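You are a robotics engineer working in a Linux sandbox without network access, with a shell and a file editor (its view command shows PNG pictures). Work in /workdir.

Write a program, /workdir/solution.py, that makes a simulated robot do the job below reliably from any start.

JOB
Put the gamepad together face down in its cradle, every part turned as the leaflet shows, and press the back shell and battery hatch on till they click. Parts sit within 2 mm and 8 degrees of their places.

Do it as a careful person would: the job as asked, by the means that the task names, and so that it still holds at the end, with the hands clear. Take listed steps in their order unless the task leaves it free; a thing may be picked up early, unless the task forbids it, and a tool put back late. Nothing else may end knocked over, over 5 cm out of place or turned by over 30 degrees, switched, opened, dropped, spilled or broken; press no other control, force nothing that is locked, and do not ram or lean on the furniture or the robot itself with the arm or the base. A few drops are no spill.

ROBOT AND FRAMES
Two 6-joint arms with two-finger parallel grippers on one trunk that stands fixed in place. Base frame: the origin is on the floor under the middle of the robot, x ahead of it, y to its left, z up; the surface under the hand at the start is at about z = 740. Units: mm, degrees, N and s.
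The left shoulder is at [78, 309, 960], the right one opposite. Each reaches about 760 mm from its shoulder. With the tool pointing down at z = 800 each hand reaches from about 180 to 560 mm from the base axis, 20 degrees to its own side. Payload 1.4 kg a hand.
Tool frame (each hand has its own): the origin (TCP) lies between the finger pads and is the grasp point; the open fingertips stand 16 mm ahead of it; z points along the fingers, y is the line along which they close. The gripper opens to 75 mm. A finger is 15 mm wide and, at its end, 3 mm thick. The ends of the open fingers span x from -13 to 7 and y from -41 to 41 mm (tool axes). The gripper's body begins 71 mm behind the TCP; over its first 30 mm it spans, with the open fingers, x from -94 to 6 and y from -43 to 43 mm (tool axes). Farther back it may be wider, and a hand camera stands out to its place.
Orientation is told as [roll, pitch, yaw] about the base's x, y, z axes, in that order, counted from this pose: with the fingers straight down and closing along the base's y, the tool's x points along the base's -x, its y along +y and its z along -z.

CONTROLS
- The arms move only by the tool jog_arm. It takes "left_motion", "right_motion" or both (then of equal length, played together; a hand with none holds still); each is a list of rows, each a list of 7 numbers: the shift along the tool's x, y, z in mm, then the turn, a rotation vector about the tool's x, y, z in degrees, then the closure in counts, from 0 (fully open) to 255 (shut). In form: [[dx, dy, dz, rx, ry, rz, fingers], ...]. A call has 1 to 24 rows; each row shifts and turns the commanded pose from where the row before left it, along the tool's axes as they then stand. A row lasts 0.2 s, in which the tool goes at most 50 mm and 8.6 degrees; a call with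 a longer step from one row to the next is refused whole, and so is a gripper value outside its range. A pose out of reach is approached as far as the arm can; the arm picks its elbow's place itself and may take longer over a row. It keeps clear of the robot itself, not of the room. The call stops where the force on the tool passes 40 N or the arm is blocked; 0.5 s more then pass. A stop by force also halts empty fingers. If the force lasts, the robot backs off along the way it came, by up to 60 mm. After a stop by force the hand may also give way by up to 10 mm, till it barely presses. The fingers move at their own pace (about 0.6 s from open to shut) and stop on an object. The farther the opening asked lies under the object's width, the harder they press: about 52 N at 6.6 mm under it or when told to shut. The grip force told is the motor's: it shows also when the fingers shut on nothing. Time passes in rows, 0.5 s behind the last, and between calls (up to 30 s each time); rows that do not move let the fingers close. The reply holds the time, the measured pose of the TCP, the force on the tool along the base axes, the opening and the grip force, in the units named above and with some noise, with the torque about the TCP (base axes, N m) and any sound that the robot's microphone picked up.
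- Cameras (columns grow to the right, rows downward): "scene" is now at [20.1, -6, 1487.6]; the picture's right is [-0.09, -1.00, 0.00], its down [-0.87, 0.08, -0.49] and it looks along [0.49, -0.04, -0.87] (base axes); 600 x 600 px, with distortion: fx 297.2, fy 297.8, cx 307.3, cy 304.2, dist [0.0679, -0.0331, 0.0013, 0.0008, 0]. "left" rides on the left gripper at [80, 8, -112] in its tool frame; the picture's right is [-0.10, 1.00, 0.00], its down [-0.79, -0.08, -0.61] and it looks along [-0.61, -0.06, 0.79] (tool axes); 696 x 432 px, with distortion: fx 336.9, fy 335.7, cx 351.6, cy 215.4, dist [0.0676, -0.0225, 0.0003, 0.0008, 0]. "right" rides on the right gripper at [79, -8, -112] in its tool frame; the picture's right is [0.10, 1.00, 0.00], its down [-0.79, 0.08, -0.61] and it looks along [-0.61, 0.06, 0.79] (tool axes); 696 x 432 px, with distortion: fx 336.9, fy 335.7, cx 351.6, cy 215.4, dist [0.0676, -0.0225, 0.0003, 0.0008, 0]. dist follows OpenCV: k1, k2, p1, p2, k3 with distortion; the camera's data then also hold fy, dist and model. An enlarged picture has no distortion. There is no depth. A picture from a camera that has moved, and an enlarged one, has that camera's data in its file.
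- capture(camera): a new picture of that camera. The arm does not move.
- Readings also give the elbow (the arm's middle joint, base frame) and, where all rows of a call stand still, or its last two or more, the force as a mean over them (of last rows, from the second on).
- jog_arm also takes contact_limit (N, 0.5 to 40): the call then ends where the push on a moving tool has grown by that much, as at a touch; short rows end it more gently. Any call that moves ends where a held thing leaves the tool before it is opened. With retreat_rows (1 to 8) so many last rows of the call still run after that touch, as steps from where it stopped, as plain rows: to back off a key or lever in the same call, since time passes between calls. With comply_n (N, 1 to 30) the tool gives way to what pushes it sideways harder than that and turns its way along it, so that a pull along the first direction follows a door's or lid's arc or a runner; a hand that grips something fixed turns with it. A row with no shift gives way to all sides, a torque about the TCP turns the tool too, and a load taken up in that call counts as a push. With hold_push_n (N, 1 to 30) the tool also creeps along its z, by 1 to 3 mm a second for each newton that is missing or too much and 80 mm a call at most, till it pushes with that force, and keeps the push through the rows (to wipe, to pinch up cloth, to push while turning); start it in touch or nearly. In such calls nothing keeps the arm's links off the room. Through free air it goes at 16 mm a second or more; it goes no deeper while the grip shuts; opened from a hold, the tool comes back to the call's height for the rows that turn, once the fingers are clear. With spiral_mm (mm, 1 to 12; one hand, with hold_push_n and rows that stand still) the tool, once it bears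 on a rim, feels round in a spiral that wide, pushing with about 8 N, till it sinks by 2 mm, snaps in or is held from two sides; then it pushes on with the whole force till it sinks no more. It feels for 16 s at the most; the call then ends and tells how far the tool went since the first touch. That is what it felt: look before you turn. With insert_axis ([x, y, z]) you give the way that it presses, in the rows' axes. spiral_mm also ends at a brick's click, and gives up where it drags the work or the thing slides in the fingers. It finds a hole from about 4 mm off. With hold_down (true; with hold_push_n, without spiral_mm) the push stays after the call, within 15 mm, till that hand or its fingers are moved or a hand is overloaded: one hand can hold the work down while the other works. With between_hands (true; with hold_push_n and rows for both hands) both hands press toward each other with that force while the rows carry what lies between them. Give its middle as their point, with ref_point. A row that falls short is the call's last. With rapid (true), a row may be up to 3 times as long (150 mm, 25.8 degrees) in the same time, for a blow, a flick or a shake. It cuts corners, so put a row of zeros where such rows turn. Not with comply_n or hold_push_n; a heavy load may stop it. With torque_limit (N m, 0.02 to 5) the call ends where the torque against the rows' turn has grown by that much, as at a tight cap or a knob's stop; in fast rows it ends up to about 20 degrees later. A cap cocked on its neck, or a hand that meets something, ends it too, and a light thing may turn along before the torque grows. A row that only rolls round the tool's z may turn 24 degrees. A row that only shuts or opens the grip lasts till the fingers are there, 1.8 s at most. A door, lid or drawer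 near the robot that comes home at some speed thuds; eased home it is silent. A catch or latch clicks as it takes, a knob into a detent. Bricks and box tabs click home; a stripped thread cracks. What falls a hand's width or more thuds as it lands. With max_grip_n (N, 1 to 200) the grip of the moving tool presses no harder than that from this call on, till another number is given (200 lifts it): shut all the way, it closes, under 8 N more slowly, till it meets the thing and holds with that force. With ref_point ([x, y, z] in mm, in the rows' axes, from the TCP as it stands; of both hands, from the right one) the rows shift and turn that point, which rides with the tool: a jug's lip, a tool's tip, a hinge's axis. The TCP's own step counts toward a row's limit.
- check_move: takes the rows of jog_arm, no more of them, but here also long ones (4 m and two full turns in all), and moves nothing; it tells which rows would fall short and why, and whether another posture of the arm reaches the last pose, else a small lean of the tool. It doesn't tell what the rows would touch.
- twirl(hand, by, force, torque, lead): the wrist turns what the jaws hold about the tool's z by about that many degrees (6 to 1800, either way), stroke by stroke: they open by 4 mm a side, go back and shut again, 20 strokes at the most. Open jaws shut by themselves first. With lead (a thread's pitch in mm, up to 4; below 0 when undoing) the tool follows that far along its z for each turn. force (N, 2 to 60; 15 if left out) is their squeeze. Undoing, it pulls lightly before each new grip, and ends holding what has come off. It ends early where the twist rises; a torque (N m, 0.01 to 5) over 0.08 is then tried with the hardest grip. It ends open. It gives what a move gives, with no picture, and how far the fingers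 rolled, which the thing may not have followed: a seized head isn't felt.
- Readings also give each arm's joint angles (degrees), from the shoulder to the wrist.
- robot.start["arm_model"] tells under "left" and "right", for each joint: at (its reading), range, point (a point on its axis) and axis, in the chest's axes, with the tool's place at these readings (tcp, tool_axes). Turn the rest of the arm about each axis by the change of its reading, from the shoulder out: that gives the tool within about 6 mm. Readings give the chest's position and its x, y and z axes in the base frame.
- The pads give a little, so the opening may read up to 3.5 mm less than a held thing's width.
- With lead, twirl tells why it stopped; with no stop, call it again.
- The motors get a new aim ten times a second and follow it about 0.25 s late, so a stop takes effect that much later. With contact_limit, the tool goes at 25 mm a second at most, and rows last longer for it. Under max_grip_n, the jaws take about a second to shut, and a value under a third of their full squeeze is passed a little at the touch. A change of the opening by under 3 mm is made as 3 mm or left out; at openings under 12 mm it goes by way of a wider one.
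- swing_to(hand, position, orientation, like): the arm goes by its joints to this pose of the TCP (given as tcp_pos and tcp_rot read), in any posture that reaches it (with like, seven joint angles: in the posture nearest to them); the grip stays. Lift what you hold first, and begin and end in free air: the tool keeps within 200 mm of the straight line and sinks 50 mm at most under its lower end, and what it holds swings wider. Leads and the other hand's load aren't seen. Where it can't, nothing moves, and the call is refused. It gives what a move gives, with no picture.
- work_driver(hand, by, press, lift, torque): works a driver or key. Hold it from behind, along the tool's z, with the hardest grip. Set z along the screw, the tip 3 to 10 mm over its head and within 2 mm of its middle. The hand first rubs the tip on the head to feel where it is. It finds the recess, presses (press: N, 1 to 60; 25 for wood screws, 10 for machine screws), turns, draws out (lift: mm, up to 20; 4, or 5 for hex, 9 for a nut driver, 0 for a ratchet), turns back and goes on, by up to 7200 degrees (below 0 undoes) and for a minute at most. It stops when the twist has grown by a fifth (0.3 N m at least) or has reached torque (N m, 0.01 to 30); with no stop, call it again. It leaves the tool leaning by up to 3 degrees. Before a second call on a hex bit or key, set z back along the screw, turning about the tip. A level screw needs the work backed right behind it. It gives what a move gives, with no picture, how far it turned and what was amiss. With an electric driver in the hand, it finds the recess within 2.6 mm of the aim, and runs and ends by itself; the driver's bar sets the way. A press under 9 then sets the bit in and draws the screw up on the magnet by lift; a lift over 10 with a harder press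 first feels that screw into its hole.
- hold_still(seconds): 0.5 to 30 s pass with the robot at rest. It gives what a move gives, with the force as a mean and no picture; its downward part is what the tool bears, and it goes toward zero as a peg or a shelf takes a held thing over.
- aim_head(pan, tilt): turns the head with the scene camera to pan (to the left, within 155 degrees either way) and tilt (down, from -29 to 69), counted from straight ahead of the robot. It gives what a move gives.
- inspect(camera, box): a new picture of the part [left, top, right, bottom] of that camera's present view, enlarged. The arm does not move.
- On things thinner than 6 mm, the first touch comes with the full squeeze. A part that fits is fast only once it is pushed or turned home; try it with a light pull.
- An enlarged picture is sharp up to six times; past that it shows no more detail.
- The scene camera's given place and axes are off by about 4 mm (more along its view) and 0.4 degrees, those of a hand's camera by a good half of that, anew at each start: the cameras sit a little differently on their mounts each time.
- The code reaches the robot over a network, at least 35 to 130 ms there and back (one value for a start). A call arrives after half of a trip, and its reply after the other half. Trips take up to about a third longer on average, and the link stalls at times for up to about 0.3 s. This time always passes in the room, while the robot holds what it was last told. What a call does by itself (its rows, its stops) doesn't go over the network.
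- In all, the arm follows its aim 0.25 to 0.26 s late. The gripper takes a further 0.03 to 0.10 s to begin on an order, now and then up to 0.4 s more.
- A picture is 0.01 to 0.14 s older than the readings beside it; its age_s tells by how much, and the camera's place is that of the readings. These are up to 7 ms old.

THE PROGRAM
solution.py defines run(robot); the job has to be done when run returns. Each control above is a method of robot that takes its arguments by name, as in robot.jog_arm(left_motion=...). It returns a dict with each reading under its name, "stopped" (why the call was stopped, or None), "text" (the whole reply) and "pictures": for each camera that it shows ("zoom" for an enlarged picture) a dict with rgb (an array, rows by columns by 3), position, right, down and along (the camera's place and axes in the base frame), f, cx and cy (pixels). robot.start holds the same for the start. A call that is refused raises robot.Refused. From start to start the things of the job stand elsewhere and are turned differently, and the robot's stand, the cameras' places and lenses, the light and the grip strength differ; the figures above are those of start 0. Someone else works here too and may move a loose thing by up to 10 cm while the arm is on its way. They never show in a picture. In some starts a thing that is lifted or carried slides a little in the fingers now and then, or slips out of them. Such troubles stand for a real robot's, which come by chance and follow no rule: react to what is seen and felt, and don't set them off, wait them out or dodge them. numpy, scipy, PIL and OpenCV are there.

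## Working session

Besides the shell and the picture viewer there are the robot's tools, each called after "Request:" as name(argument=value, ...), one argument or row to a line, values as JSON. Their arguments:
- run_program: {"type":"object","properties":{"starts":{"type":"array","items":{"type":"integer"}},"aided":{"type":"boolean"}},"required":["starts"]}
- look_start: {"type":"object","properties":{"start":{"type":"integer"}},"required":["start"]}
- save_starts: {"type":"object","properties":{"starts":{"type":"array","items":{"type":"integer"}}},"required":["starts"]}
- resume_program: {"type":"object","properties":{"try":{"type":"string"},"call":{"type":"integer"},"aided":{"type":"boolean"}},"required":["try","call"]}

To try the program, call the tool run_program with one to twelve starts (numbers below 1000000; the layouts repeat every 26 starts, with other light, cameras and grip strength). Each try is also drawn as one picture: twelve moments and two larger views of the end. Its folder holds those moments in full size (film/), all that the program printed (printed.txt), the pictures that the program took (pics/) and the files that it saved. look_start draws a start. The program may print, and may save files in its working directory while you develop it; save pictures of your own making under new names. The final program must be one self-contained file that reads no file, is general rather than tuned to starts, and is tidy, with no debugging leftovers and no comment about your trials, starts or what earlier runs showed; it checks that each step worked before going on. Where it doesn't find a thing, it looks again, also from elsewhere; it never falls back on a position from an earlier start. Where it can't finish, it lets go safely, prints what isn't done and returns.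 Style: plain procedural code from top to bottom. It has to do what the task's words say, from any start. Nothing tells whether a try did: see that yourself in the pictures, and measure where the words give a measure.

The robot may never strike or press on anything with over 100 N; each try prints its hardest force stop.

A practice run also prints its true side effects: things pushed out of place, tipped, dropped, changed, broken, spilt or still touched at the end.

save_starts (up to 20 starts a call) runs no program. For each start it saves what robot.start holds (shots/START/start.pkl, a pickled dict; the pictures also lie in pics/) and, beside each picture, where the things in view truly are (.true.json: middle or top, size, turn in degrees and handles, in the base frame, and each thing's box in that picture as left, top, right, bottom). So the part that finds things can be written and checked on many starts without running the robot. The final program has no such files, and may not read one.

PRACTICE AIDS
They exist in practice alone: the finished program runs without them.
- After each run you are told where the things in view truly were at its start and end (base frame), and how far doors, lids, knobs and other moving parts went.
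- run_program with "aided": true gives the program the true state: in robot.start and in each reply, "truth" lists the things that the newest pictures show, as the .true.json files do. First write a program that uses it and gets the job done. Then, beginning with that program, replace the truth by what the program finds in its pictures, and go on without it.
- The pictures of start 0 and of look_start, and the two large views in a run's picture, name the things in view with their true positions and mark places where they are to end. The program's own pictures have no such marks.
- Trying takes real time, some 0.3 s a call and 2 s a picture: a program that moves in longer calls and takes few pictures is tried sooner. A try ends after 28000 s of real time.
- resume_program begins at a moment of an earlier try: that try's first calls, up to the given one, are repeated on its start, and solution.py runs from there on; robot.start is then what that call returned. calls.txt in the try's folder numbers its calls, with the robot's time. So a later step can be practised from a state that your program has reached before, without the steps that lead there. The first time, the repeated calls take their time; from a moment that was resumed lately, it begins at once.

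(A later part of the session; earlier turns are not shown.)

```bash
cd /workdir; cat src/f_vision.py src/g_station.py src/h_map.py
```

```text
# ---------------------------------------------------------------- pictures and fitting

def project(view, points):
    local = (np.atleast_2d(points) - view['pose'][:3, 3]) @ view['pose'][:3, :3]
    return local[:, :2] / np.maximum(local[:, 2:], 1) * view['f'] + view['centre']


def rays(view, pixels):
    x = (np.atleast_2d(pixels) - view['centre']) / view['f']
    return np.c_[x, np.ones(len(x))] @ view['pose'][:3, :3].T


def on_level(view, pixels, z):
    d = rays(view, pixels)
    return view['pose'][:3, 3] + d * (z - view['pose'][2, 3]) / d[:, 2:]


def snap(robot, camera, points, margin=0):
    """An enlarged picture that holds these points with a margin in mm round them."""
    lens = STATION['lens', camera]
    pose = tool_pose(camera) @ ARMS[camera]['mount'] if camera in SIDE else STATION['head']
    local = carry(inv(pose), np.atleast_2d(points))
    x = local[:, :2] / np.maximum(local[:, 2:], 20)
    pixels = x * (1 + lens['dist'][0] * np.minimum((x ** 2).sum(1), 1))[:, None] * lens['f'] + [lens['cx'], lens['cy']]
    size = lens['size']
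    span = np.ptp(pixels, axis=0) + 2 * margin * lens['f'] / max(local[:, 2].mean(), 20)
    span = size * np.clip((span / size).max(), 1 / 6, 0.8)
    corner = np.clip((pixels.min(0) + pixels.max(0) - span) / 2, 0, size - span)
    picture = robot.inspect(camera=camera, box=[int(v) for v in np.r_[corner, corner + span]])['pictures']['zoom']
    view = dict(camera=camera, pose=told_camera(picture), f=picture['f'], size=size, blockers=[],
                centre=np.array([picture['cx'], picture['cy']]), rgb=np.asarray(picture['rgb']))
    if camera in SIDE:
        arm = ARMS[camera]
        view.update(q=arm['q'], pose=pose, opening=arm['opening'], blockers=[(gripper(arm['opening']), tool_pose(camera))])
    return view


def smooth(view):
    if 'smooth' not in view:
        view['smooth'] = cv2.GaussianBlur(np.float32(view['rgb']), (0, 0), 0.9)
    return view['smooth']


def sample(image, pixels):
    pixels = np.float32(pixels).reshape(len(pixels), -1, 2)
    return cv2.remap(image, pixels, None, cv2.INTER_LINEAR, borderMode=cv2.BORDER_REPLICATE)


def in_sight(model, T, view, points, others):
    """Which points of a model show in the picture."""
    pixels = project(view, carry(T, points))
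    seen = ((pixels > 3) & (pixels < view['size'] - 4)).all(1)
    eye = view['pose'][:3, 3]
    for body, pose, shrink in [(model, T, 0.12)] + [(body, pose, -0.5) for body, pose in view['blockers'] + list(others)]:
        toward, aside = T[:3, 3] - eye, pose[:3, 3] - eye
        if seen.any() and norm(np.cross(toward / norm(toward), aside)) < 1.3 * (model['radius'] + body['radius']):
            back = inv(pose)
            seen[seen] = ~hidden(body, carry(back @ T, points[seen]), carry(back, eye), shrink)
    return seen


def edge_points(model, T, view, others=(), gap=6, most=500):
    """Points along the model's visible edges, and the edges' directions, in the model's frame."""
    eye, edges = carry(inv(T), view['pose'][:3, 3]), model['edges']
    sight = eye - edges[:, :3]
    first, second = (sight * edges[:, 6:9]).sum(1) > 0, (sight * edges[:, 9:12]).sum(1) > 0
    edges = edges[(first != second) | (first & (edges[:, 12] > 0.7 * (view['f'] > 5 * norm(eye))))]
    a, b = project(view, carry(T, edges[:, :3])), project(view, carry(T, edges[:, 3:6]))
    inside = (np.maximum(a, b) > 0).all(1) & (np.minimum(a, b) < view['size']).all(1)
    edges, lengths = edges[inside], np.minimum(norm(a - b)[inside], 2000)
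    ends = np.cumsum(lengths)
    gap = max(gap, lengths.sum() / most / 2)
    marks = np.arange(gap / 2, lengths.sum(), gap)
    k = np.searchsorted(ends, marks)
    edges, along = edges[k], edges[k, 3:6] - edges[k, :3]
    points = edges[:, 3:6] - along * ((ends[k] - marks) / lengths[k])[:, None]
    seen = in_sight(model, T, view, points, others)
    for i in np.nonzero(seen & (edges[:, 13] > 0))[0]:
        mouth = points[i] + (eye - points[i]) * edges[i, 13] / (eye[2] - points[i, 2])
        seen[i] = any(cv2.pointPolygonTest(hole, (mouth[0], mouth[1]), True) > 0.3 for hole in model['holes'])
    return points[seen], (along / norm(along)[:, None])[seen]


def edge_normals(view, points, directions):
    pixels = project(view, points)
    along = project(view, points + 0.1 * directions) - pixels
    return pixels, along[:, ::-1] * [1, -1] / (norm(along)[:, None] + 1e-9)


def find_edges(view, pixels, normals, reach):
    """Where the picture has edges across each point's normal, and how clear they are (0 to 1)."""
    steps = np.arange(-reach - 1, reach + 2)[None, :, None] * normals[:, None]
    profile = sum(sample(smooth(view), (pixels + k * normals[:, ::-1] * [1, -1])[:, None] + steps) for k in (-2, 0, 2)) / 3
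    slope = norm(profile[:, 2:] - profile[:, :-2]) / 2
    a, b, c = slope[:, :-2], slope[:, 1:-1], slope[:, 2:]
    peak = (b > a) & (b >= c)
    contrast = np.maximum(b - 0.4 * np.median(slope) - 0.2, 0) / (profile[:, 2:-2].mean(2) + 25)
    places = np.arange(1 - reach, reach) + peak * 0.5 * (a - c) / np.minimum(a - 2 * b + c, -1e-6)
    return places, peak * contrast / (contrast + 0.035)


def belief(*spreads, axes=np.eye(3), pivot=(0, 0, 0)):
    """Information matrix from the standard deviations along three axes and of the turns about them."""
    root = np.kron(np.eye(2), axes) / spreads
    root[3:, :3] = np.radians(np.cross(pivot, root[:3, :3].T)).T
    return root @ root.T


def fit(model, T, views, prior, others=(), reaches=(10, 5, 2.5), expected=None, gap=6):
    """Refine a pose on the pictures' edges. Gives the pose, the share of the model's edges that the
    pictures bear out, and the information matrix."""
    expected = T if expected is None else expected
    for reach in reaches:
        found = []
        for view in views:
            points, directions = edge_points(model, T, view, others, gap)
            if len(points) > 5:
                pixels, normals = edge_normals(view, carry(T, points), directions @ T[:3, :3].T)
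                found.append((view, points, pixels, normals, *find_edges(view, pixels, normals, int(reach) + 4)))
        if not found:
            return expected, 0, prior
        for step in (2, 2.5, 3.2, 4):
            information, pull, support = prior.copy(), -prior @ offset(T, expected), []
            for view, points, pixels, normals, places, clarity in found:
                world = carry(T, points)
                now, R = project(view, world), view['pose'][:3, :3]
                depth = (world - view['pose'][:3, 3]) @ R[:, 2]
                slope = np.c_[normals * view['f'], -((now - view['centre']) * normals).sum(1)] @ R.T / depth[:, None]
                J = np.c_[slope, np.radians(np.cross(world - T[:3, 3], slope))]
                grain = np.hypot(0.8, 0.08 * view['f'] / depth.mean())
                spread = max(reach / step, grain)
                misses = places - ((now - pixels) * normals).sum(1)[:, None]
                weights = clarity * np.exp(-0.5 * (misses / spread) ** 2)
                best = np.arange(len(points)), weights.argmax(1)
                weight = weights[best] / (2 * spread ** 2 + (0.5 * view['f'] / depth) ** 2)
                information += J.T @ (J * weight[:, None])
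                pull += J.T @ (weight * misses[best])
                support.append((clarity * np.exp(-0.5 * (misses / (1.6 * grain)) ** 2)).max(1))
            T = shifted(T, np.linalg.solve(information, pull))
    return T, np.concatenate(support).mean(), information


def edge_map(view, scale):
    """Edge direction (as a doubled angle) and clarity for each pixel of a reduced picture."""
    if ('edges', scale) not in view:
        image = cv2.resize(np.log(smooth(view) + 25), None, fx=1 / scale, fy=1 / scale, interpolation=cv2.INTER_AREA)
        gx, gy = cv2.Sobel(image, -1, 1, 0) / 8, cv2.Sobel(image, -1, 0, 1) / 8
        xx, yy, xy = (gx * gx).sum(2), (gy * gy).sum(2), (gx * gy).sum(2)
        size = np.sqrt(xx + yy) + 1e-6
        view['edges', scale] = np.dstack([xx - yy, 2 * xy]) / (size * (size + 0.08))[..., None]
    return view['edges', scale]


def slide(model, T, view, reach, others=(), scale=2):
    """Shift a pose across the picture, by up to `reach` mm, to where its edges match best."""
    points, directions = edge_points(model, T, view, others, gap=2 * scale, most=120)
    if len(points) < 6:
        return T, 0
    eye = view['pose'][:3, 3]
    r = int(reach * view['f'] / norm(T[:3, 3] - eye) / scale) + 1
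    field = cv2.copyMakeBorder(edge_map(view, scale), *[r + 2] * 4, cv2.BORDER_CONSTANT)
    pixels, normals = edge_normals(view, carry(T, points), directions @ T[:3, :3].T)
    doubled = np.c_[normals[:, 0] ** 2 - normals[:, 1] ** 2, 2 * normals[:, 0] * normals[:, 1]].astype(np.float32)
    corners = np.round((pixels + 0.5) / scale - 0.5).astype(int) + 2
    votes = sum(field[v:v + 2 * r + 1, u:u + 2 * r + 1] @ d for (u, v), d in zip(corners, doubled)) / len(points)
    v, u = np.unravel_index(votes.argmax(), votes.shape)
    middle = pixels.mean(0)
    a, b = rays(view, [middle, middle + scale * np.array([u - r, v - r])])
    R = rotation(np.degrees(np.cross(a, b)) / norm(a) / norm(b))
    return frame(R, eye - R @ eye) @ T, votes[v, u]


# ---------------------------------------------------------------- work station and calibration

TABLE, MAT, PLATE = 740, 750, 759
STATION = {}
PARKED = {hand: inverse(hand, tool([250, 35 + 405 * side, 1000], 10 * side, 10)) for hand, side in SIDE.items()}


def easing(rows):
    """Shares of a way that begins and ends slowly, without its two ends."""
    share = np.linspace(0, 1, int(rows) + 4)[1:-1, None]
    return share ** 2 * (3 - 2 * share)


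def swing(robot, hand, goal):
    """Go straight to joint angles, high over the table."""
    q = ARMS[hand]['q']
    follow(robot, hand, list(q + (goal - q) * easing(abs(goal - q).max() / 5.2)) + [goal], learn=True)


def start_cameras(robot):
    STATION['head'] = told_camera(robot.start['pictures']['scene'])
    for camera, picture in robot.start['pictures'].items():
        STATION['lens', camera] = dict(picture, rgb=None, size=np.array(picture['rgb'].shape[1::-1]))


def turn_head(robot, pan):
    robot.aim_head(pan=pan, tilt=60)
    STATION['head'] = told_camera(robot.capture(camera='scene')['pictures']['scene'])


def find_shell(robot):
    """The front shell is the largest pale thing on the green mat."""
    view = snap(robot, 'scene', level(rectangle(450, 0, 500, 1000), MAT))
    r, g, b = np.moveaxis(smooth(view), 2, 0)
    green = cv2.morphologyEx(np.uint8((g > 1.15 * r + 2) & (b > r) & (b < 1.1 * g)), cv2.MORPH_OPEN, np.ones((3, 3)))
    if not green.any():
        raise Failure('the mat was not found')
    outline = max(cv2.findContours(green, cv2.RETR_EXTERNAL, cv2.CHAIN_APPROX_SIMPLE)[0], key=cv2.contourArea)
    mat = cv2.fillPoly(np.zeros_like(green), [cv2.convexHull(outline)], 1) > 0
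    pale = mat & (r > 0.85 * g) & (g > 1.1 * np.median(g[mat]))
    if not pale.any():
        raise Failure('the mat is empty')
    _, _, stats, centres = cv2.connectedComponentsWithStats(np.uint8(pale))
    middle = on_level(view, centres[1 + stats[1:, cv2.CC_STAT_AREA].argmax()], PLATE)[0]
    overview, view = view, snap(robot, 'scene', middle, 125)
    tries = [slide(SHELL, at(*middle, yaw) @ at(x=14), view, 20) for yaw in range(-20, 21, 4)]
    T = max(tries, key=lambda t: t[1])[0]
    T = at(*on_level(view, project(view, T[:3, 3]), PLATE)[0], rotvec(T[:3, :3])[2])
    prior = belief(5, 5, 0.01, 0.01, 0.01, 3)
    T, _, _ = fit(SHELL_HOLES, T, [view], prior, reaches=(6, 3))
    T, support, _ = fit(SHELL, T, [view], prior, reaches=(2.5, 2))
    note('shell', support, T)
    if support < 0.3:
        raise Failure('the front shell was not found')
    STATION['cradle'] = STATION['shell'] = T
    balance(overview)
    map_station()


def viewpoint(point, yaw, pitch, range_, rise=20):
    """The tool pose from which the hand's camera sees a point `rise` degrees over its axis."""
    T = tool([0, 0, 0], yaw, pitch)
    angle = np.radians(37.6 - rise)
    T[:3, 3] = point - carry(T, [80 - range_ * np.sin(angle), 0, range_ * np.cos(angle) - 112])
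    return T


def locate_shell(view, guess, doubt):
    """The empty shell's pose in a picture, from a guess that may be `doubt` mm off."""
    prior = belief(doubt, doubt, doubt, *[doubt / 3] * 3)
    sight = guess[:3, 3] - view['pose'][:3, 3]
    turns = np.arange(-6, 7, 3) if doubt > 6 else [0]
    starts = [slide(SHELL, shifted(guess, np.r_[0, 0, 0, turn * sight / norm(sight)]), view, 3 * doubt) for turn in turns]
    best = guess, 0, prior
    for T, _ in sorted(starts, key=lambda s: -s[1])[:2]:
        T, _, _ = fit(SHELL_HOLES, T, [view], prior, reaches=(10, 6, 3))
        best = max(best, fit(SHELL, T, [view], prior, reaches=(4, 2.5)), key=lambda f: f[1])
    return best


def solve_correction(hand, sightings):
    """The arm's correction that best explains where its camera saw the shell."""
    arm = ARMS[hand]

    def misfit(correction):
        errors = [weight @ offset(corrected(hand, q, correction) @ arm['mount'] @ seen, STATION['cradle'])
                  for q, seen, weight in sightings]
        return np.r_[np.ravel(errors), (correction - USUAL_CORRECTION) / CORRECTION_SPREAD]

    result = least_squares(misfit, arm['correction'], loss='soft_l1', f_scale=2, x_scale=CORRECTION_SPREAD, max_nfev=20)
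    arm['correction'] = result.x
    return result.fun[:6 * len(sightings)].reshape(-1, 6)


def measure_mount(robot, hand):
    """Learn how the camera sits on the hand from a picture of the fingers. Tells whether that worked."""
    arm = ARMS[hand]
    set_fingers(robot, hand, 45, rows=3)
    view = snap(robot, hand, carry(tool_pose(hand), [0, 0, 0]), 22)
    set_fingers(robot, hand, 75)
    view.update(pose=arm['mount'], blockers=[])
    model, prior = gripper(view['opening']), belief(2.5, 2.5, 2.5, 0.2, 0.2, 0.2)
    T, _ = slide(model, at(), view, 8)
    T, support, _ = fit(model, at(*T[:3, 3]), [view], prior, reaches=(14, 8, 4, 2.5), expected=at())
    note('mount', hand, view=view, support=support, T=T)
    if support > 0.4:
        arm['mount'] = inv(T) @ arm['mount']
    return support > 0.4


def sighting(view, T, information):
    spread = inv(information) + inv(belief(0.4, 0.4, 0.4, 0.1, 0.1, 0.1))
    return view['q'], inv(view['pose']) @ T, np.linalg.cholesky(inv(spread)).T


def calibrate(robot, hand):
    """Look at the shell from several sides to learn how the arm's readings are off."""
    arm, views, sightings, mounted = ARMS[hand], [], [], False
    middle = carry(STATION['cradle'], [-15, 0, 0])
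    bearing = np.degrees(np.arctan2(middle[1] - 300 * SIDE[hand], middle[0] - 60))
    for yaw, pitch, roll, range_ in ((0, 10, 0, 260), (45, 0, 0, 240), (80, 15, 0, 220), (30, 25, -20, 230),
                                     (0, 35, 0, 250), (-30, 25, 20, 230), (-80, 15, 0, 220), (-45, 0, 0, 240),
                                     (0, 20, 0, 220)):
        for ease in np.linspace(0, 1, 11):
            T = viewpoint(middle, bearing + yaw * (1 - ease), pitch + (30 - pitch) * ease, range_, 15)
            pivot = at(*middle, bearing + yaw * (1 - ease))
            T = pivot @ frame(spin(0, roll)) @ inv(pivot) @ T
            if leeway(joints_for(hand, T)) > 6:
                break
        else:
            continue
        swing(robot, hand, exact_joints(hand, T))
        mounted = mounted or measure_mount(robot, hand)
        view = snap(robot, hand, carry(STATION['cradle'], level(OUTLINE, 5)), 25 if len(sightings) < 2 else 5)
        T, support, information = locate_shell(view, STATION['cradle'], (12, 7, 4)[min(len(sightings), 2)])
        note('calibration', hand, view=view, items=[(SHELL, T)], support=support, off=offset(T, STATION['cradle']))
        views.append(view)
        if support > 0.4:
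            sightings.append(sighting(view, T, information))
            solve_correction(hand, sightings)
    sightings = []
    for view in views:
        T = corrected(hand, view['q'], arm['correction'])
        view.update(pose=T @ arm['mount'], blockers=[(gripper(view['opening']), T)])
        T, support, information = locate_shell(view, STATION['cradle'], 2)
        note('again', hand, view=view, support=support, off=offset(T, STATION['cradle']))
        if support > 0.45:
            sightings.append(sighting(view, T, information))
    if len(sightings) < 5 or not mounted:
        raise Failure('the shell was not seen well enough to calibrate the arm')
    errors = solve_correction(hand, sightings)
    note('calibrated', hand, correction=arm['correction'], rms=errors.std(0))
    balance(views[0])


# ---------------------------------------------------------------- height map of everything in the way

MAP_X, MAP_Y = np.arange(0, 1000), np.arange(-750, 750)
LOOSE, PLACED, MISTAKEN, TRIED, LOST = [], [], [], [], set()
CRADLE = shape([prism(OUTLINE, -3, 12)])
TRUNK = shape([prism(rectangle(100, 0, 130, 900), 880, 902)])


def mat_fixtures():
    """The mat with what is built onto it, in the cradle's frame: solid pieces, and the holes in them."""
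    pieces = [prism(rectangle(33, 0, 299, 700), -20, -9), prism(rectangle(-38.5, 160, 110, 70, 5), -20, -1)]
    pieces += [prism(rectangle(x, 240, 19, 26, 4), -20, -0.5) for x in (-28.5, -73.5)]
    pieces += [prism(rectangle(x + i, -150 + j, 3, 7), -20, -5.5)
               for x in (-23.5, 18.5) for i in (-7, 7) for j in (-17, 17)]
    pieces += [prism(circle(x, y, 5, 12), -20, 7)
               for x, y in ((-20, 87.6), (-20, -87.6), (-78, 62), (-78, -62), (-39, 0), (37, 0))]
    plinths = ((76.5, 155, -12, 28, 28), (76.5, 225, 8, 28, 28), (141.5, 195, -8, 18, 30), (126.5, -35, 4, 36, 112))
    pieces += [solid(carry(at(x, y, -10.5, yaw), block((0, 0, 0), (a, b, 17)))) for x, y, yaw, a, b in plinths]
    holes = [circle(x, y, 5.5, 12) for x, y in ((-78.5, 140), (-78.5, 180), (-38.5, 140), (-38.5, 180), (1.5, 180))]
    return pieces, holes + [rectangle(x, 240, 5.5, 12.5) for x in (-28.5, -73.5)]


FIXTURES = shape(mat_fixtures()[0] + [prism(rectangle(0, 0, 62, 150), -8, -0.7)])


def stamp(heights, pieces, T):
    """Raise a map to the top of convex pieces."""
    for piece in pieces:
        corners, planes = carry(T, piece['points'])[:, :2] - [MAP_X[0], MAP_Y[0]], piece['planes'] @ inv(T)
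        rows, columns = (slice(max(int(a) - 1, 0), max(int(b) + 2, 0)) for a, b in zip(corners.min(0), corners.max(0)))
        planes = np.float32(planes - [0, 0, 0, 0.4] * norm(planes[:, :2])[:, None])
        x, y = np.float32(MAP_X[rows, None, None]), np.float32(MAP_Y[columns, None])
        rising = planes[:, 2] > 1e-4
        z = -(x * planes[:, 0] + y * planes[:, 1] + planes[:, 3]) / np.where(rising, planes[:, 2], np.minimum(planes[:, 2], -1e-4))
        top, bottom = z[..., rising].min(-1), z[..., ~rising].max(-1)
        heights[rows, columns] = np.maximum(heights[rows, columns], np.where(top >= bottom, top, 0))


def fill(heights, outline, T, z):
    corners = carry(T, level(outline, 0))[:, 1::-1] - [MAP_Y[0], MAP_X[0]]
    cv2.fillPoly(heights, [np.int32(corners.round())], float(z))


def height_at(heights, points):
    rows = np.clip(points[..., 0] - (MAP_X[0] - 0.5), 0, len(MAP_X) - 1).astype(np.int32)
    columns = np.clip(points[..., 1] - (MAP_Y[0] - 0.5), 0, len(MAP_Y) - 1).astype(np.int32)
    return heights[rows, columns]


def map_station():
    """The maps of what does not move: 'floor' is what a part can lie on, 'lowest' the lowest floor close
    by, and 'fixed' adds what else is in the way."""
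    cradle, (pieces, holes) = STATION['cradle'], mat_fixtures()
    floor = np.full((len(MAP_X), len(MAP_Y)), TABLE, np.float32)
    stamp(floor, pieces, cradle)
    for hole in holes:
        fill(floor, hole, cradle, MAT)
    fill(floor, OUTLINE, cradle, PLATE)
    fixed, STATION['cradle area'] = floor.copy(), widened(np.uint8(floor > PLATE - 0.2), 4)
    for hole in SHELL['holes']:
        fill(floor, hole, cradle, PLATE - 7)
    cables, cloth, wall = rectangle(290, 520, 400, 315), rectangle(380, -480, 270, 200), rectangle(0, -800, 2000, 400)
    for outline, z in ((cables, 756), (cloth, 810), (wall, 1500)):
        fill(fixed, outline, cradle, z)
    fixed[MAP_X < 170] = 920
    STATION.update(floor=floor, lowest=-widened(-floor, 5), fixed=fixed)


def widened(heights, radius):
    return cv2.dilate(heights, cv2.getStructuringElement(cv2.MORPH_ELLIPSE if radius < 5 else cv2.MORPH_RECT,
                                                         (2 * radius + 1,) * 2))


def obstacle_map(target=None, present=True):
    """All obstacles, with or without a target. The leaflet leans back behind the mat and the target."""
    heights, others = STATION['fixed'].copy(), np.zeros_like(STATION['fixed'])
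    stamp(heights, SHELL['solids'], STATION['shell'])
    for part in PLACED:
        stamp(heights, part['kind']['model']['solids'], STATION['shell'] @ part['pose'])
    for part in LOOSE:
        if present or part is not target:
            stamp(heights if part is target else others, part['kind']['model']['solids'], part['pose'])
    foot = STATION['cradle'][0, 3] + 238
    if target:
        foot = max(foot, carry(target['pose'], target['kind']['skin'])[:, 0].max() + 8)
    leaflet = np.float32(np.minimum(TABLE + 3 * (MAP_X - foot), 1030))
    return np.maximum(np.maximum(heights, widened(others, 1)), leaflet[:, None])


def lift_needed(heights, tools, points, opening=0):
    """How far each tool pose has to rise for these points of it to be over the map."""
    tools, opening = np.float32(tools).reshape(-1, 4, 4), np.float32(opening).reshape(-1, 1)
    axes = np.concatenate([tools[:, :3, :3], tools[:, :3, 1:2] * opening[..., None] / 2], 2)[..., :points.shape[1]]
    lifts = []
    for k in range(0, len(tools), 1000):
        world = np.float32(points) @ axes[k:k + 1000].transpose(0, 2, 1) + tools[k:k + 1000, None, :3, 3]
        lifts.append((height_at(heights, world) - world[..., 2]).max(1))
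    return np.concatenate(lifts) if lifts else np.zeros(0)
```

```bash
cd /workdir; cat src/i_find.py src/j_plan.py src/k_move.py
```

```text
# ---------------------------------------------------------------- finding parts

def balance(view):
    """Learn a camera's colour cast from the mat."""
    grid = np.mgrid[-105:170:5, -330:330:5].reshape(2, -1).T
    pixels = project(view, carry(STATION['cradle'], level(grid, MAT - PLATE)))
    colours = sample(smooth(view), pixels[((pixels > 0) & (pixels < view['size'])).all(1)])[:, 0]
    colours = colours[colours[:, 1] > 1.15 * colours[:, 0]]
    lit = colours[colours[:, 1] >= np.percentile(colours[:, 1], 40)]
    STATION['gain', view['camera']] = np.float32(COLOURS['mat'] / np.median(lit, axis=0))


def likeness(camera, colours, wanted):
    """How well colours in a picture agree with a wanted one (0 to 1), allowing for shade and gloss."""
    wanted = np.log(np.float32(wanted) + 12)
    difference = np.log(colours * STATION['gain', camera] + 12) - wanted
    shade, vividness = difference.mean(-1, keepdims=True), norm(wanted - wanted.mean(-1, keepdims=True))
    hue = norm(difference - shade) / (0.09 + 0.25 * vividness)
    return np.exp(-0.5 * (hue ** 2 + (shade[..., 0] / 0.55) ** 2))


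def colour_match(kind, T, view, others=()):
    """How well the picture has a part's colours where the part would show them."""
    sight = carry(inv(T), view['pose'][:3, 3]) - kind['skin']
    facing = (kind['normals'] * sight).sum(1) / norm(sight)
    weights = np.maximum(facing - 0.25, 0) * (0.3 + np.maximum(kind['normals'] @ T[2, :3], 0)) * kind['tints'].any(1)
    seen = np.nonzero(weights)[0]
    seen = seen[in_sight(kind['model'], T, view, kind['skin'][seen], others)]
    if len(seen) < 3:
        return 0
    colours = sample(smooth(view), project(view, carry(T, kind['skin'][seen])))[:, 0]
    tint = np.unique(kind['tints'][seen].sum(1), return_inverse=True)[1]
    weights = weights[seen] / np.sqrt(np.bincount(tint, weights[seen]))[tint]
    return np.average(likeness(view['camera'], colours, kind['tints'][seen]), weights=weights)


def reduced(view, factor):
    if ('reduced', factor) not in view:
        rgb = cv2.resize(view['rgb'], None, fx=1 / factor, fy=1 / factor, interpolation=cv2.INTER_AREA)
        view['reduced', factor] = dict(camera=view['camera'], rgb=rgb, f=view['f'] / factor, size=np.array(rgb.shape[1::-1]),
                                       centre=(view['centre'] + 0.5) / factor - 0.5)
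    view['reduced', factor].update(pose=view['pose'], blockers=view['blockers'])
    return view['reduced', factor]


def reduction(model, scale):
    """How far a picture can be reduced for a rough search."""
    return max(1, round(scale * (model['radius'] / 10) ** 0.6 / 2.4))


def pixels_per_mm(view, point):
    return view['f'] / ((point - view['pose'][:3, 3]) @ view['pose'][:3, 2])


def lying(kind, R, view, point, floor=None, guess=MAT):
    """The pose, on the line of sight to a point, at which a part turned by R lies on the ground."""
    pixel, skin, floor = project(view, point), kind['skin'] @ R.T, STATION['floor'] if floor is None else floor
    point = on_level(view, pixel, guess - skin[:, 2].min())[0]
    for _ in range(2):
        point = on_level(view, pixel, (height_at(floor, skin + point) - skin[:, 2]).max())[0]
    return frame(R, point)


def lying_low(kind, R, view, point):
    """Like `lying`, on the lowest ground that is close to the line of sight."""
    return min((lying(kind, R, view, point, STATION['lowest'], guess) for guess in (MAT, TABLE)), key=lambda T: T[2, 3])


def ranked(pairs):
    return sorted(pairs, key=lambda pair: -pair[0])


def usualness(kind, T):
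    """Most parts lie the right way up, and few of the others lean."""
    upright = (T[2, :3] @ kind['symmetries'][:, :3, 2].T).max()
    resting = (T[2, :3] @ kind['symmetries'][:, :3, :3] @ kind['lies'][:, 2].T).max()
    return 1 if upright > 0.985 else 0.9 if resting > 0.985 else 0.82


def judge(kind, T, view, prior, others=(), reaches=(4, 2.5), expected=None):
    """Fit a part in one picture and score the result by its edges and colours."""
    T, support, _ = fit(kind['model'], T, [view], prior, others, reaches, expected, gap=3)
    return support * (0.25 + 0.75 * np.sqrt(colour_match(kind, T, view, others))), T


def recognise(kind, view, poses, reach, doubt, others=()):
    """Try poses up to `reach` mm from where a part is thought to be, and lean the best ones. Gives a
    score and a pose."""
    model, scale = kind['model'], pixels_per_mm(view, poses[0][:3, 3])
    factor = reduction(model, scale)
    small, tilt_doubt = reduced(view, factor), min(scale / 2, 6)
    prior = belief(doubt, doubt, doubt, tilt_doubt, tilt_doubt, 20)

    def judged(results, view, *reaches):
        results = [judge(kind, T, view, prior, others, *reaches) for _, T in results]
        return ranked((score * usualness(kind, T), T) for score, T in results)

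    def best_of(poses, reach, count):
        rests = {}
        for start in poses:
            T, votes = slide(model, start, small, reach, others, 1 + (scale / factor > 1.7))
            sight = T[:3, 3] - view['pose'][:3, 3]
            T = at(*sight * (start[2, 3] - T[2, 3]) / min(sight[2], -0.3 * norm(sight))) @ T
            rests.setdefault((*T[2, :3].round(), T[2, 3] // 5), []).append((votes * usualness(kind, T), T))
        slid = [(votes * (0.3 + colour_match(kind, T, small, others)), T)
                for rest in rests.values() for votes, T in ranked(rest)[:4]]
        return judged(ranked(slid)[:count], small)

    results = best_of(poses, reach, 6)
    if results[0][0] > 0.2:
        leans = np.vstack([level(circle(0, 0, 14, 6), 0), level(circle(0, 0, 28, 6), 0), [(0, 0, 6), (0, 0, -6)]])
        results += best_of([shifted(T, np.r_[0, 0, 0, lean]) for _, T in results[:2] for lean in leans], 3, 3)
    return judged(ranked(results)[:3], view, (2 * factor + 1, factor + 2, 2.5)[factor == 1:])[0]


def silhouettes(view, bodies):
    mask = np.zeros(view['rgb'].shape[:2], np.uint8)
    for model, T in bodies:
        for piece in model['solids']:
            corners = np.int32(project(view, carry(T, piece['points'])).clip(-3000, 3000))
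            cv2.fillConvexPoly(mask, cv2.convexHull(corners), 1)
    return mask


def coverage(model, T, view):
    """How well a model accounts for the picture's edges within its outline (0 to 1)."""
    near = np.zeros(view['rgb'].shape[:2], np.uint8)
    columns, rows = np.int32(project(view, carry(T, edge_points(model, T, view, gap=1.5, most=2000)[0]))).T
    near[rows, columns] = 1
    near, edges = widened(near, int(0.35 * pixels_per_mm(view, T[:3, 3])) + 2), (norm(edge_map(view, 1)) - 0.15).clip(0)
    return np.sqrt((edges * near).sum() / max((edges * (near | silhouettes(view, [(model, T)]))).sum(), 1e-6))


def evenly_lit(view, kind, known):
    """A picture with the broad shadows on the mat and the table taken out, for a part much smaller than they."""
    if kind['model']['radius'] > 20:
        return view
    red, green, _ = np.moveaxis(smooth(view) * STATION['gain', view['camera']], 2, 0)
    light = np.maximum(green / np.where(green > 1.15 * red, COLOURS['mat'][1], COLOURS['white'][1]), silhouettes(view, known))
    light = cv2.medianBlur(np.uint8(100 * light.clip(0.3, 1)), 2 * int(30 * ground_scale(view)) + 1)
    plain = {key: view[key] for key in ('camera', 'pose', 'f', 'size', 'centre', 'blockers')}
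    return dict(plain, rgb=view['rgb'] * np.float32(100 / light[..., None]))


def ground_scale(view):
    """Pixels per mm on the mat in the middle of a picture."""
    return pixels_per_mm(view, on_level(view, view['size'] / 2, MAT)[0])


def candidates(kind, views, known):
    """Places where the pictures show a new patch of a part's colour and size, the likeliest first."""
    found, radius = [], min(kind['model']['radius'], 40)
    for view in views:
        small = reduced(view, 2)
        scale, new = ground_scale(small), 1 - widened(silhouettes(small, known + view['blockers']), 2)
        like = likeness(view['camera'], smooth(small), COLOURS[kind['colour']]) * new
        inner, outer = (cv2.GaussianBlur(like, (0, 0), k * radius * scale) for k in (0.35, 1.1))
        edges = edge_map(small, 1) * new[..., None]
        edges = cv2.GaussianBlur(np.dstack([edges, norm(edges)]), (0, 0), 0.6 * radius * scale)
        response = (inner - 0.5 * outer) * np.minimum((edges[..., 2] - norm(edges[..., :2])) * radius * scale / 1.5, 1)
        peaks = (response == widened(response, int(radius * scale))) & (response > 0.01)
        pixels = np.argwhere(peaks)[:, ::-1]
        if len(pixels):
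            around = np.vstack([(0, 0), circle(0, 0, (1.15 * kind['model']['radius'] + 3) * scale, 10)])
            blurred = cv2.GaussianBlur(smooth(small), (0, 0), 0.15 * radius * scale)
            colours = np.log(sample(blurred, pixels[:, None] + around) + 12)
            standing_out = np.sort(norm(colours[:, 1:] - colours[:, :1]), axis=1)[:, 2]
            found += zip(response[peaks] * np.clip(standing_out / 0.2, 0.2, 1), on_level(small, pixels, MAT + 10))
    places = []
    for _, point in ranked(found):
        x, y, _ = carry(inv(STATION['cradle']), point)
        if -205 < x < 262 and -440 < y < 345 and all(norm(point - other) > radius for other in places):
            places.append(point)
    return places


def overlap(heights, kind, T):
    return np.mean(height_at(heights, carry(T, kind['skin'])) > 0)


def credit(name, T, in_cradle):
    """How far to believe in a loose part at a pose: not where a placed one is, and in the cradle only if it
    may have fallen there."""
    kind = KINDS[name]
    for other in PLACED:
        nearest = 10 if other['name'] == name else 5 * (kind['model']['radius'] < 20)
        if norm(T[:3, 3] - (STATION['shell'] @ other['pose'])[:3, 3]) < nearest:
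            return 0
    return 1 if in_cradle else 1 - overlap(STATION['cradle area'], kind, T) ** 2


def missing(name, parts=()):
    """How many more parts of a kind are needed than there are in place or in a list."""
    return sum(step == name for step, _ in STEPS) - sum(part['name'] == name for part in [*PLACED, *parts])


def work_place():
    """Points all over the mat and the table round it."""
    return carry(STATION['cradle'], level(list(itertools.product((-80, 140), (240, 40, -160, -340))), 0))


def head_views(robot):
    for hand in SIDE:
        park(robot, hand)
    return [snap(robot, 'scene', point) for point in work_place()]


def survey(robot, views, names, in_cradle=False):
    """Find the loose parts of these kinds anew in pictures of the work place."""
    LOOSE[:] = [part for part in LOOSE if part['name'] not in names]
    claimed, seen = STATION['fixed'] * (STATION['fixed'] > PLATE + 20), []
    for part in LOOSE:
        stamp(claimed, part['kind']['model']['solids'], part['pose'])
    known = [(part['kind']['model'], part['pose']) for part in LOOSE] + [(TRUNK, at())]
    known += [(gripper(75), tool_pose(hand)) for hand in SIDE] * (views[0]['camera'] == 'scene')
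    known += [(CRADLE, STATION['cradle'])] * (not in_cradle)
    for name in [name for name in KINDS if name in names]:
        kind, radius = KINDS[name], KINDS[name]['model']['radius']
        known += [(kind['model'], STATION['shell'] @ part['pose']) for part in PLACED if part['name'] == name]
        sure, tiles = 0.56 if radius < 30 else 0.43, [evenly_lit(view, kind, known) for view in views]
        mistaken = [place for other, place in MISTAKEN if other == name]
        for point in candidates(kind, tiles, known)[:12 + len(mistaken)]:
            if missing(name, LOOSE + [part for part in seen if part['score'] > sure]) <= 0:
                break
            view = min(tiles, key=lambda v: abs(project(v, point) / v['size'] - 0.5).max())
            room = (view['size'] / 2 - abs(project(view, point) - view['size'] / 2)).min() / pixels_per_mm(view, point)
            if view['camera'] == 'scene' and (radius > 50 or room < 1.2 * radius):
                view = evenly_lit(snap(robot, 'scene', point, 1.6 * radius), kind, known)
            poses = [lying(kind, R, view, point) for R in kind['lies']]
            score, T = recognise(kind, view, poses, min(radius * 0.7, 14) + radius ** 2 / 130, 2)
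            T = lying(kind, T[:3, :3], view, T[:3, 3])
            score *= credit(name, T, in_cradle) * 0.6 ** sum(norm(T[:3, 3] - place) < radius for place in mistaken)
            note('candidate', name, view=view, items=[(kind['model'], T)], score=score, T=T, colour=colour_match(kind, T, view))
            if not any(part['score'] > score and norm(T[:3, 3] - part['pose'][:3, 3]) < radius / 2 for part in seen):
                seen = [part for part in seen if part['name'] != name or norm(T[:3, 3] - part['pose'][:3, 3]) > radius / 2]
                seen.append(dict(name=name, kind=kind, pose=T, score=score, eye=view['pose'][:3, 3], handled=False, misses=0))
        known += [(kind['model'], part['pose']) for part in seen if part['name'] == name and part['score'] > sure]
    for part in sorted(seen, key=lambda p: -p['score']):
        if missing(part['name'], LOOSE) > 0 and part['score'] * (1 - overlap(claimed, part['kind'], part['pose'])) > 0.2:
            LOOSE.append(part)
            stamp(claimed, part['kind']['model']['solids'], part['pose'])


# ---------------------------------------------------------------- choosing grasps

HOVER, REGRASP = 30, 5
STAGING_AREAS = np.array([(390, 230), (370, 0), (390, -230)])
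# A part may be put down leaning, to settle by itself.
TILTS = np.array([0, 5, -5, 10, -10, 15, -15, 20, -20, 30, -30, 45, -45, 60, -60])
TILT_COSTS = 0.3 * abs(TILTS) + 0.006 * TILTS ** 2


def clearance_maps(heights):
    return heights, widened(heights, 2), widened(heights, 6)


def gap_for(width, spare):
    return np.clip(width + spare, 13, 75)


def slant(tools):
    """The angle between the vertical and the camera's sight of the fingertips."""
    return np.degrees(np.arccos(np.clip(-tools[..., 2, :3] @ SIGHT, -1, 1)))


def effort(hand, tools, openings, slack, drop, maps):
    """How unwelcome each tool pose is, and how far it must rise to clear its surroundings. It may rise by
    `slack` along the part, and by `drop` more if the part is let go that much early."""
    size, tools = tools.shape[:-2], tools.reshape(-1, 4, 4)
    openings, slack = (np.broadcast_to(values, size).ravel() for values in (openings, slack))
    costs, lifts = np.full(len(tools), np.inf), np.zeros(len(tools))
    k = np.nonzero(tools[:, 2, 2] < -0.55)[0]
    q = joints_for(hand, tools[k])
    room = np.minimum(leeway(q), leeway(joints_for(hand, raised(tools[k], HOVER + 4))))
    k, strain = k[room > 3], 5 * np.exp(-room[room > 3] / 10) + ((70 - q[room > 3, 2]).clip(0) / 20) ** 2
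    lift = lift_needed(maps[2], tools[k], BODY_POINTS, openings[k]) + 3
    k, strain, lift = (values[lift < slack[k] + drop + 2] for values in (k, strain, lift))
    lift = np.maximum(lift_needed(maps[0], tools[k], TIP_POINTS, openings[k]) + 0.6, lift.clip(0))
    crowding = np.clip(lift_needed(maps[1], tools[k], TIP_POINTS, openings[k]) + 0.6 - lift, 0, 5)
    sides = [lift_needed(maps[0], tools[k], TIP_POINTS[TIP_POINTS[:, 3] == side], openings[k] + 4) for side in (1, -1)]
    wedging = np.clip(np.minimum(*sides) - lift, 0, 4)
    lean, excess = np.degrees(np.arccos(np.clip(-tools[k, 2, 2], -1, 1))), lift - slack[k] - drop
    costs[k] = ((lean / 35) ** 2 + (slant(tools[k]) / 50) ** 2 + strain + 0.25 * crowding + wedging + 0.12 * lift +
                0.2 * (lift - slack[k]).clip(0) + np.where(excess > 2, np.inf, 3 * excess.clip(0)))
    lifts[k] = np.minimum(lift, slack[k] + drop + 0.7)
    for T in (T for other, T in TRIED if other == hand):
        costs += 4 * (norm(tools[:, :3, 3] - T[:3, 3]) < 20) * ((tools[:, :3, :3] * T[:3, :3]).sum((1, 2)) > 2.85)
    return costs.reshape(size), lifts.reshape(size)


def grasp_effort(hand, kind, poses, spare, drop, maps):
    """`effort` for each grasp of a part at a pose, or at each of several."""
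    return effort(hand, poses[..., None, :, :] @ kind['grasps'], gap_for(kind['width'], spare), kind['slack'], drop, maps)


def held_effort(hand, poses, drop):
    """`effort` for the held part at each of these poses."""
    part = ARMS[hand]['held']
    tools = poses @ inv(part['in_hand'])
    return effort(hand, tools, gap_for(part['width'], 3.5), 0, drop, clearance_maps(obstacle_map()))


def poor_view(tools):
    return ((slant(tools) - 50).clip(0) / 5) ** 2


def seat_effort(hand, kind, seat, maps):
    """The effort of seating a part that is held with each grasp, turned whichever way is allowed."""
    costs, lifts = grasp_effort(hand, kind, seat, 3.5, kind['drop'], maps)
    costs += poor_view(seat @ kind['grasps'])
    best = np.take_along_axis(kind['twins'], costs[kind['twins']].argmin(0)[None], 0)[0]
    return costs[best], lifts[best]


def staging_poses(part, heights):
    """For each way a part can lie, free places on the mat near each arm, between them and near the part."""
    kind = part['kind']
    spots = carry(STATION['cradle'], level(np.mgrid[-104:175:10, -335:340:10].reshape(2, -1).T, MAT - PLATE))
    uneven = widened(np.uint8(abs(heights - MAT) > 0.5), 3 if kind['model']['radius'] > 30 else 15)
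    spots, poses = spots[height_at(uneven, spots) == 0], []
    for R in kind['lies']:
        skin = kind['skin'] @ R.T
        free = spots[height_at(uneven, spots[:, None] + skin[::1 if kind['model']['radius'] > 30 else 8]).max(1) == 0]
        if len(free):
            nearest = {norm(free[:, :2] - area).argmin() for area in [*STAGING_AREAS, part['pose'][:2, 3]]}
            poses += [frame(R, free[k] - [0, 0, skin[:, 2].min()]) for k in nearest]
    if not poses:
        raise Failure('there is no free place on the mat')
    return np.array(poses)


def stopovers(part, seat):
    """Poses in which a part can be put down to be gripped anew, the effort from each of them to its seat,
    and for each hand and grasp the least effort by way of them."""
    kind, maps = part['kind'], clearance_maps(obstacle_map(part, False))
    poses = staging_poses(part, maps[0])
    direct = {hand: seat_effort(hand, kind, seat, maps)[0] for hand in SIDE}
    takes, puts = {}, {}
    for hand in SIDE:
        costs = grasp_effort(hand, kind, poses, 6, 0, maps)[0]
        takes[hand] = functools.reduce(np.minimum, (costs[:, twin] for twin in kind['twins']))
        leaning = [np.roll(takes[hand].reshape(len(poses), -1, 72), tilt // 5, 2) for tilt in TILTS]
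        puts[hand] = (np.stack(leaning, -1) + TILT_COSTS).min(-1).reshape(len(poses), -1)
    onward = direct
    for _ in range(3):
        rests = REGRASP + np.min([(takes[hand] + kind['cost'] + onward[hand]).min(1) for hand in SIDE], 0)
        detour = {hand: (puts[hand] + rests[:, None]).min(0) for hand in SIDE}
        onward = {hand: np.minimum(direct[hand], detour[hand]) for hand in SIDE}
    return poses, rests, detour


def plan(part, seat, inertia):
    """The best way to pick a part up: the hand, the tool's pose, the part's width there, and the effort of
    seating it then (None if it has to be gripped anew first). `inertia` favours the arms' present postures."""
    kind, options = part['kind'], []
    here, there = clearance_maps(obstacle_map(part)), clearance_maps(obstacle_map(part, False))
    tools, picks = part['pose'] @ kind['grasps'], {}
    for hand in SIDE:
        roomy, tight = (grasp_effort(hand, kind, part['pose'], spare, 0, here) for spare in (6, 3.5))
        costs, lifts = np.where(roomy[0] < tight[0] + 4, roomy, (tight[0] + 4, tight[1]))
        way = np.nan_to_num(abs(joints_for(hand, tools) - ARMS[hand]['q']).max(1))
        picks[hand] = costs + kind['cost'] + inertia * np.tanh(way / 40), lifts
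        onward, higher = seat_effort(hand, kind, seat, there)
        options.append((picks[hand][0] + onward, np.maximum(lifts, np.minimum(higher, kind['slack'])), hand, True))
    if min(option[0].min() for option in options) > REGRASP + 4 + inertia:
        detour = stopovers(part, seat)[2]
        options += [(picks[hand][0] + detour[hand], picks[hand][1], hand, False) for hand in SIDE]
    costs, lifts, hand, direct = min(options, key=lambda option: option[0].min())
    k = costs.argmin()
    if np.isinf(costs[k]):
        raise Failure(f'no grasp reaches the {part["name"]}')
    note('plan', part['name'], hand, direct, cost=costs[k], pick=picks[hand][0][k], lift=lifts[k], width=kind['width'][k], q=joints_for(hand, tools[k]), lean=np.degrees(np.arcsin(tools[k][2, :2])))
    return hand, raised(tools[k], lifts[k]), kind['width'][k], costs[k] - picks[hand][0][k] if direct else None


# ---------------------------------------------------------------- moving about

def clearance(hand, tools, heights):
    """How far the hand, with what it holds, would have to rise to be over the map."""
    arm, points = ARMS[hand], [BODY_POINTS, TIP_POINTS[::9]]
    if arm['held']:
        points.append(np.insert(carry(arm['held']['in_hand'], arm['held']['kind']['skin'][::3]), 3, 0, axis=1))
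    return lift_needed(heights, tools, np.vstack(points), arm['opening'])


def overhead(hand, T, heights):
    """Joint angles from a pose straight up till it is over the map, as far as the arm reaches."""
    lift = max(clearance(hand, T, heights)[0], 0)
    steps = [h for h in (6, *range(16, 200, 16)) if h < lift + 8] if lift else []
    poses = itertools.takewhile(lambda P: leeway(joints_for(hand, P)) > 1, (raised(T, h) for h in steps))
    return [exact_joints(hand, P) for P in poses]


def travel(robot, hand, goal, target=None):
    """Rise clear of everything, cross over and come straight down to a pose."""
    arm, heights = ARMS[hand], widened(obstacle_map(target), 20) + 10
    up = [arm['q']] + overhead(hand, tool_pose(hand), heights)
    down = overhead(hand, goal, heights)[::-1] + [exact_joints(hand, goal)]
    way = norm(offset(forward(hand, up[-1]), forward(hand, down[0]))[:3])
    across = up[-1] + (down[0] - up[-1]) * easing(max(way / 30, abs(up[-1] - down[0]).max() / 5.2))
    lifts = np.zeros(len(across))
    for _ in range(35):
        poses = [corrected(hand, q, arm['correction']) for q in across - np.outer(lifts, SHOULDER)]
        low = clearance(hand, poses, heights) > 3
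        if not low.any():
            break
        lifts += low
    across[:, 1] -= np.minimum(np.maximum.accumulate(lifts), np.maximum.accumulate(lifts[::-1])[::-1])
    follow(robot, hand, up[1:] + list(across) + down, learn=True)


def park(robot, hand):
    """Take a hand up and out to its side, clear of the other hand and of the head camera's view."""
    if abs(PARKED[hand] - ARMS[hand]['q']).max() > 5:
        travel(robot, hand, corrected(hand, PARKED[hand], ARMS[hand]['correction']))


def visit(robot, hand, goal, target=None):
    """Travel with the other hand out of the way."""
    park(robot, 'left' if hand == 'right' else 'right')
    travel(robot, hand, goal, target)
```

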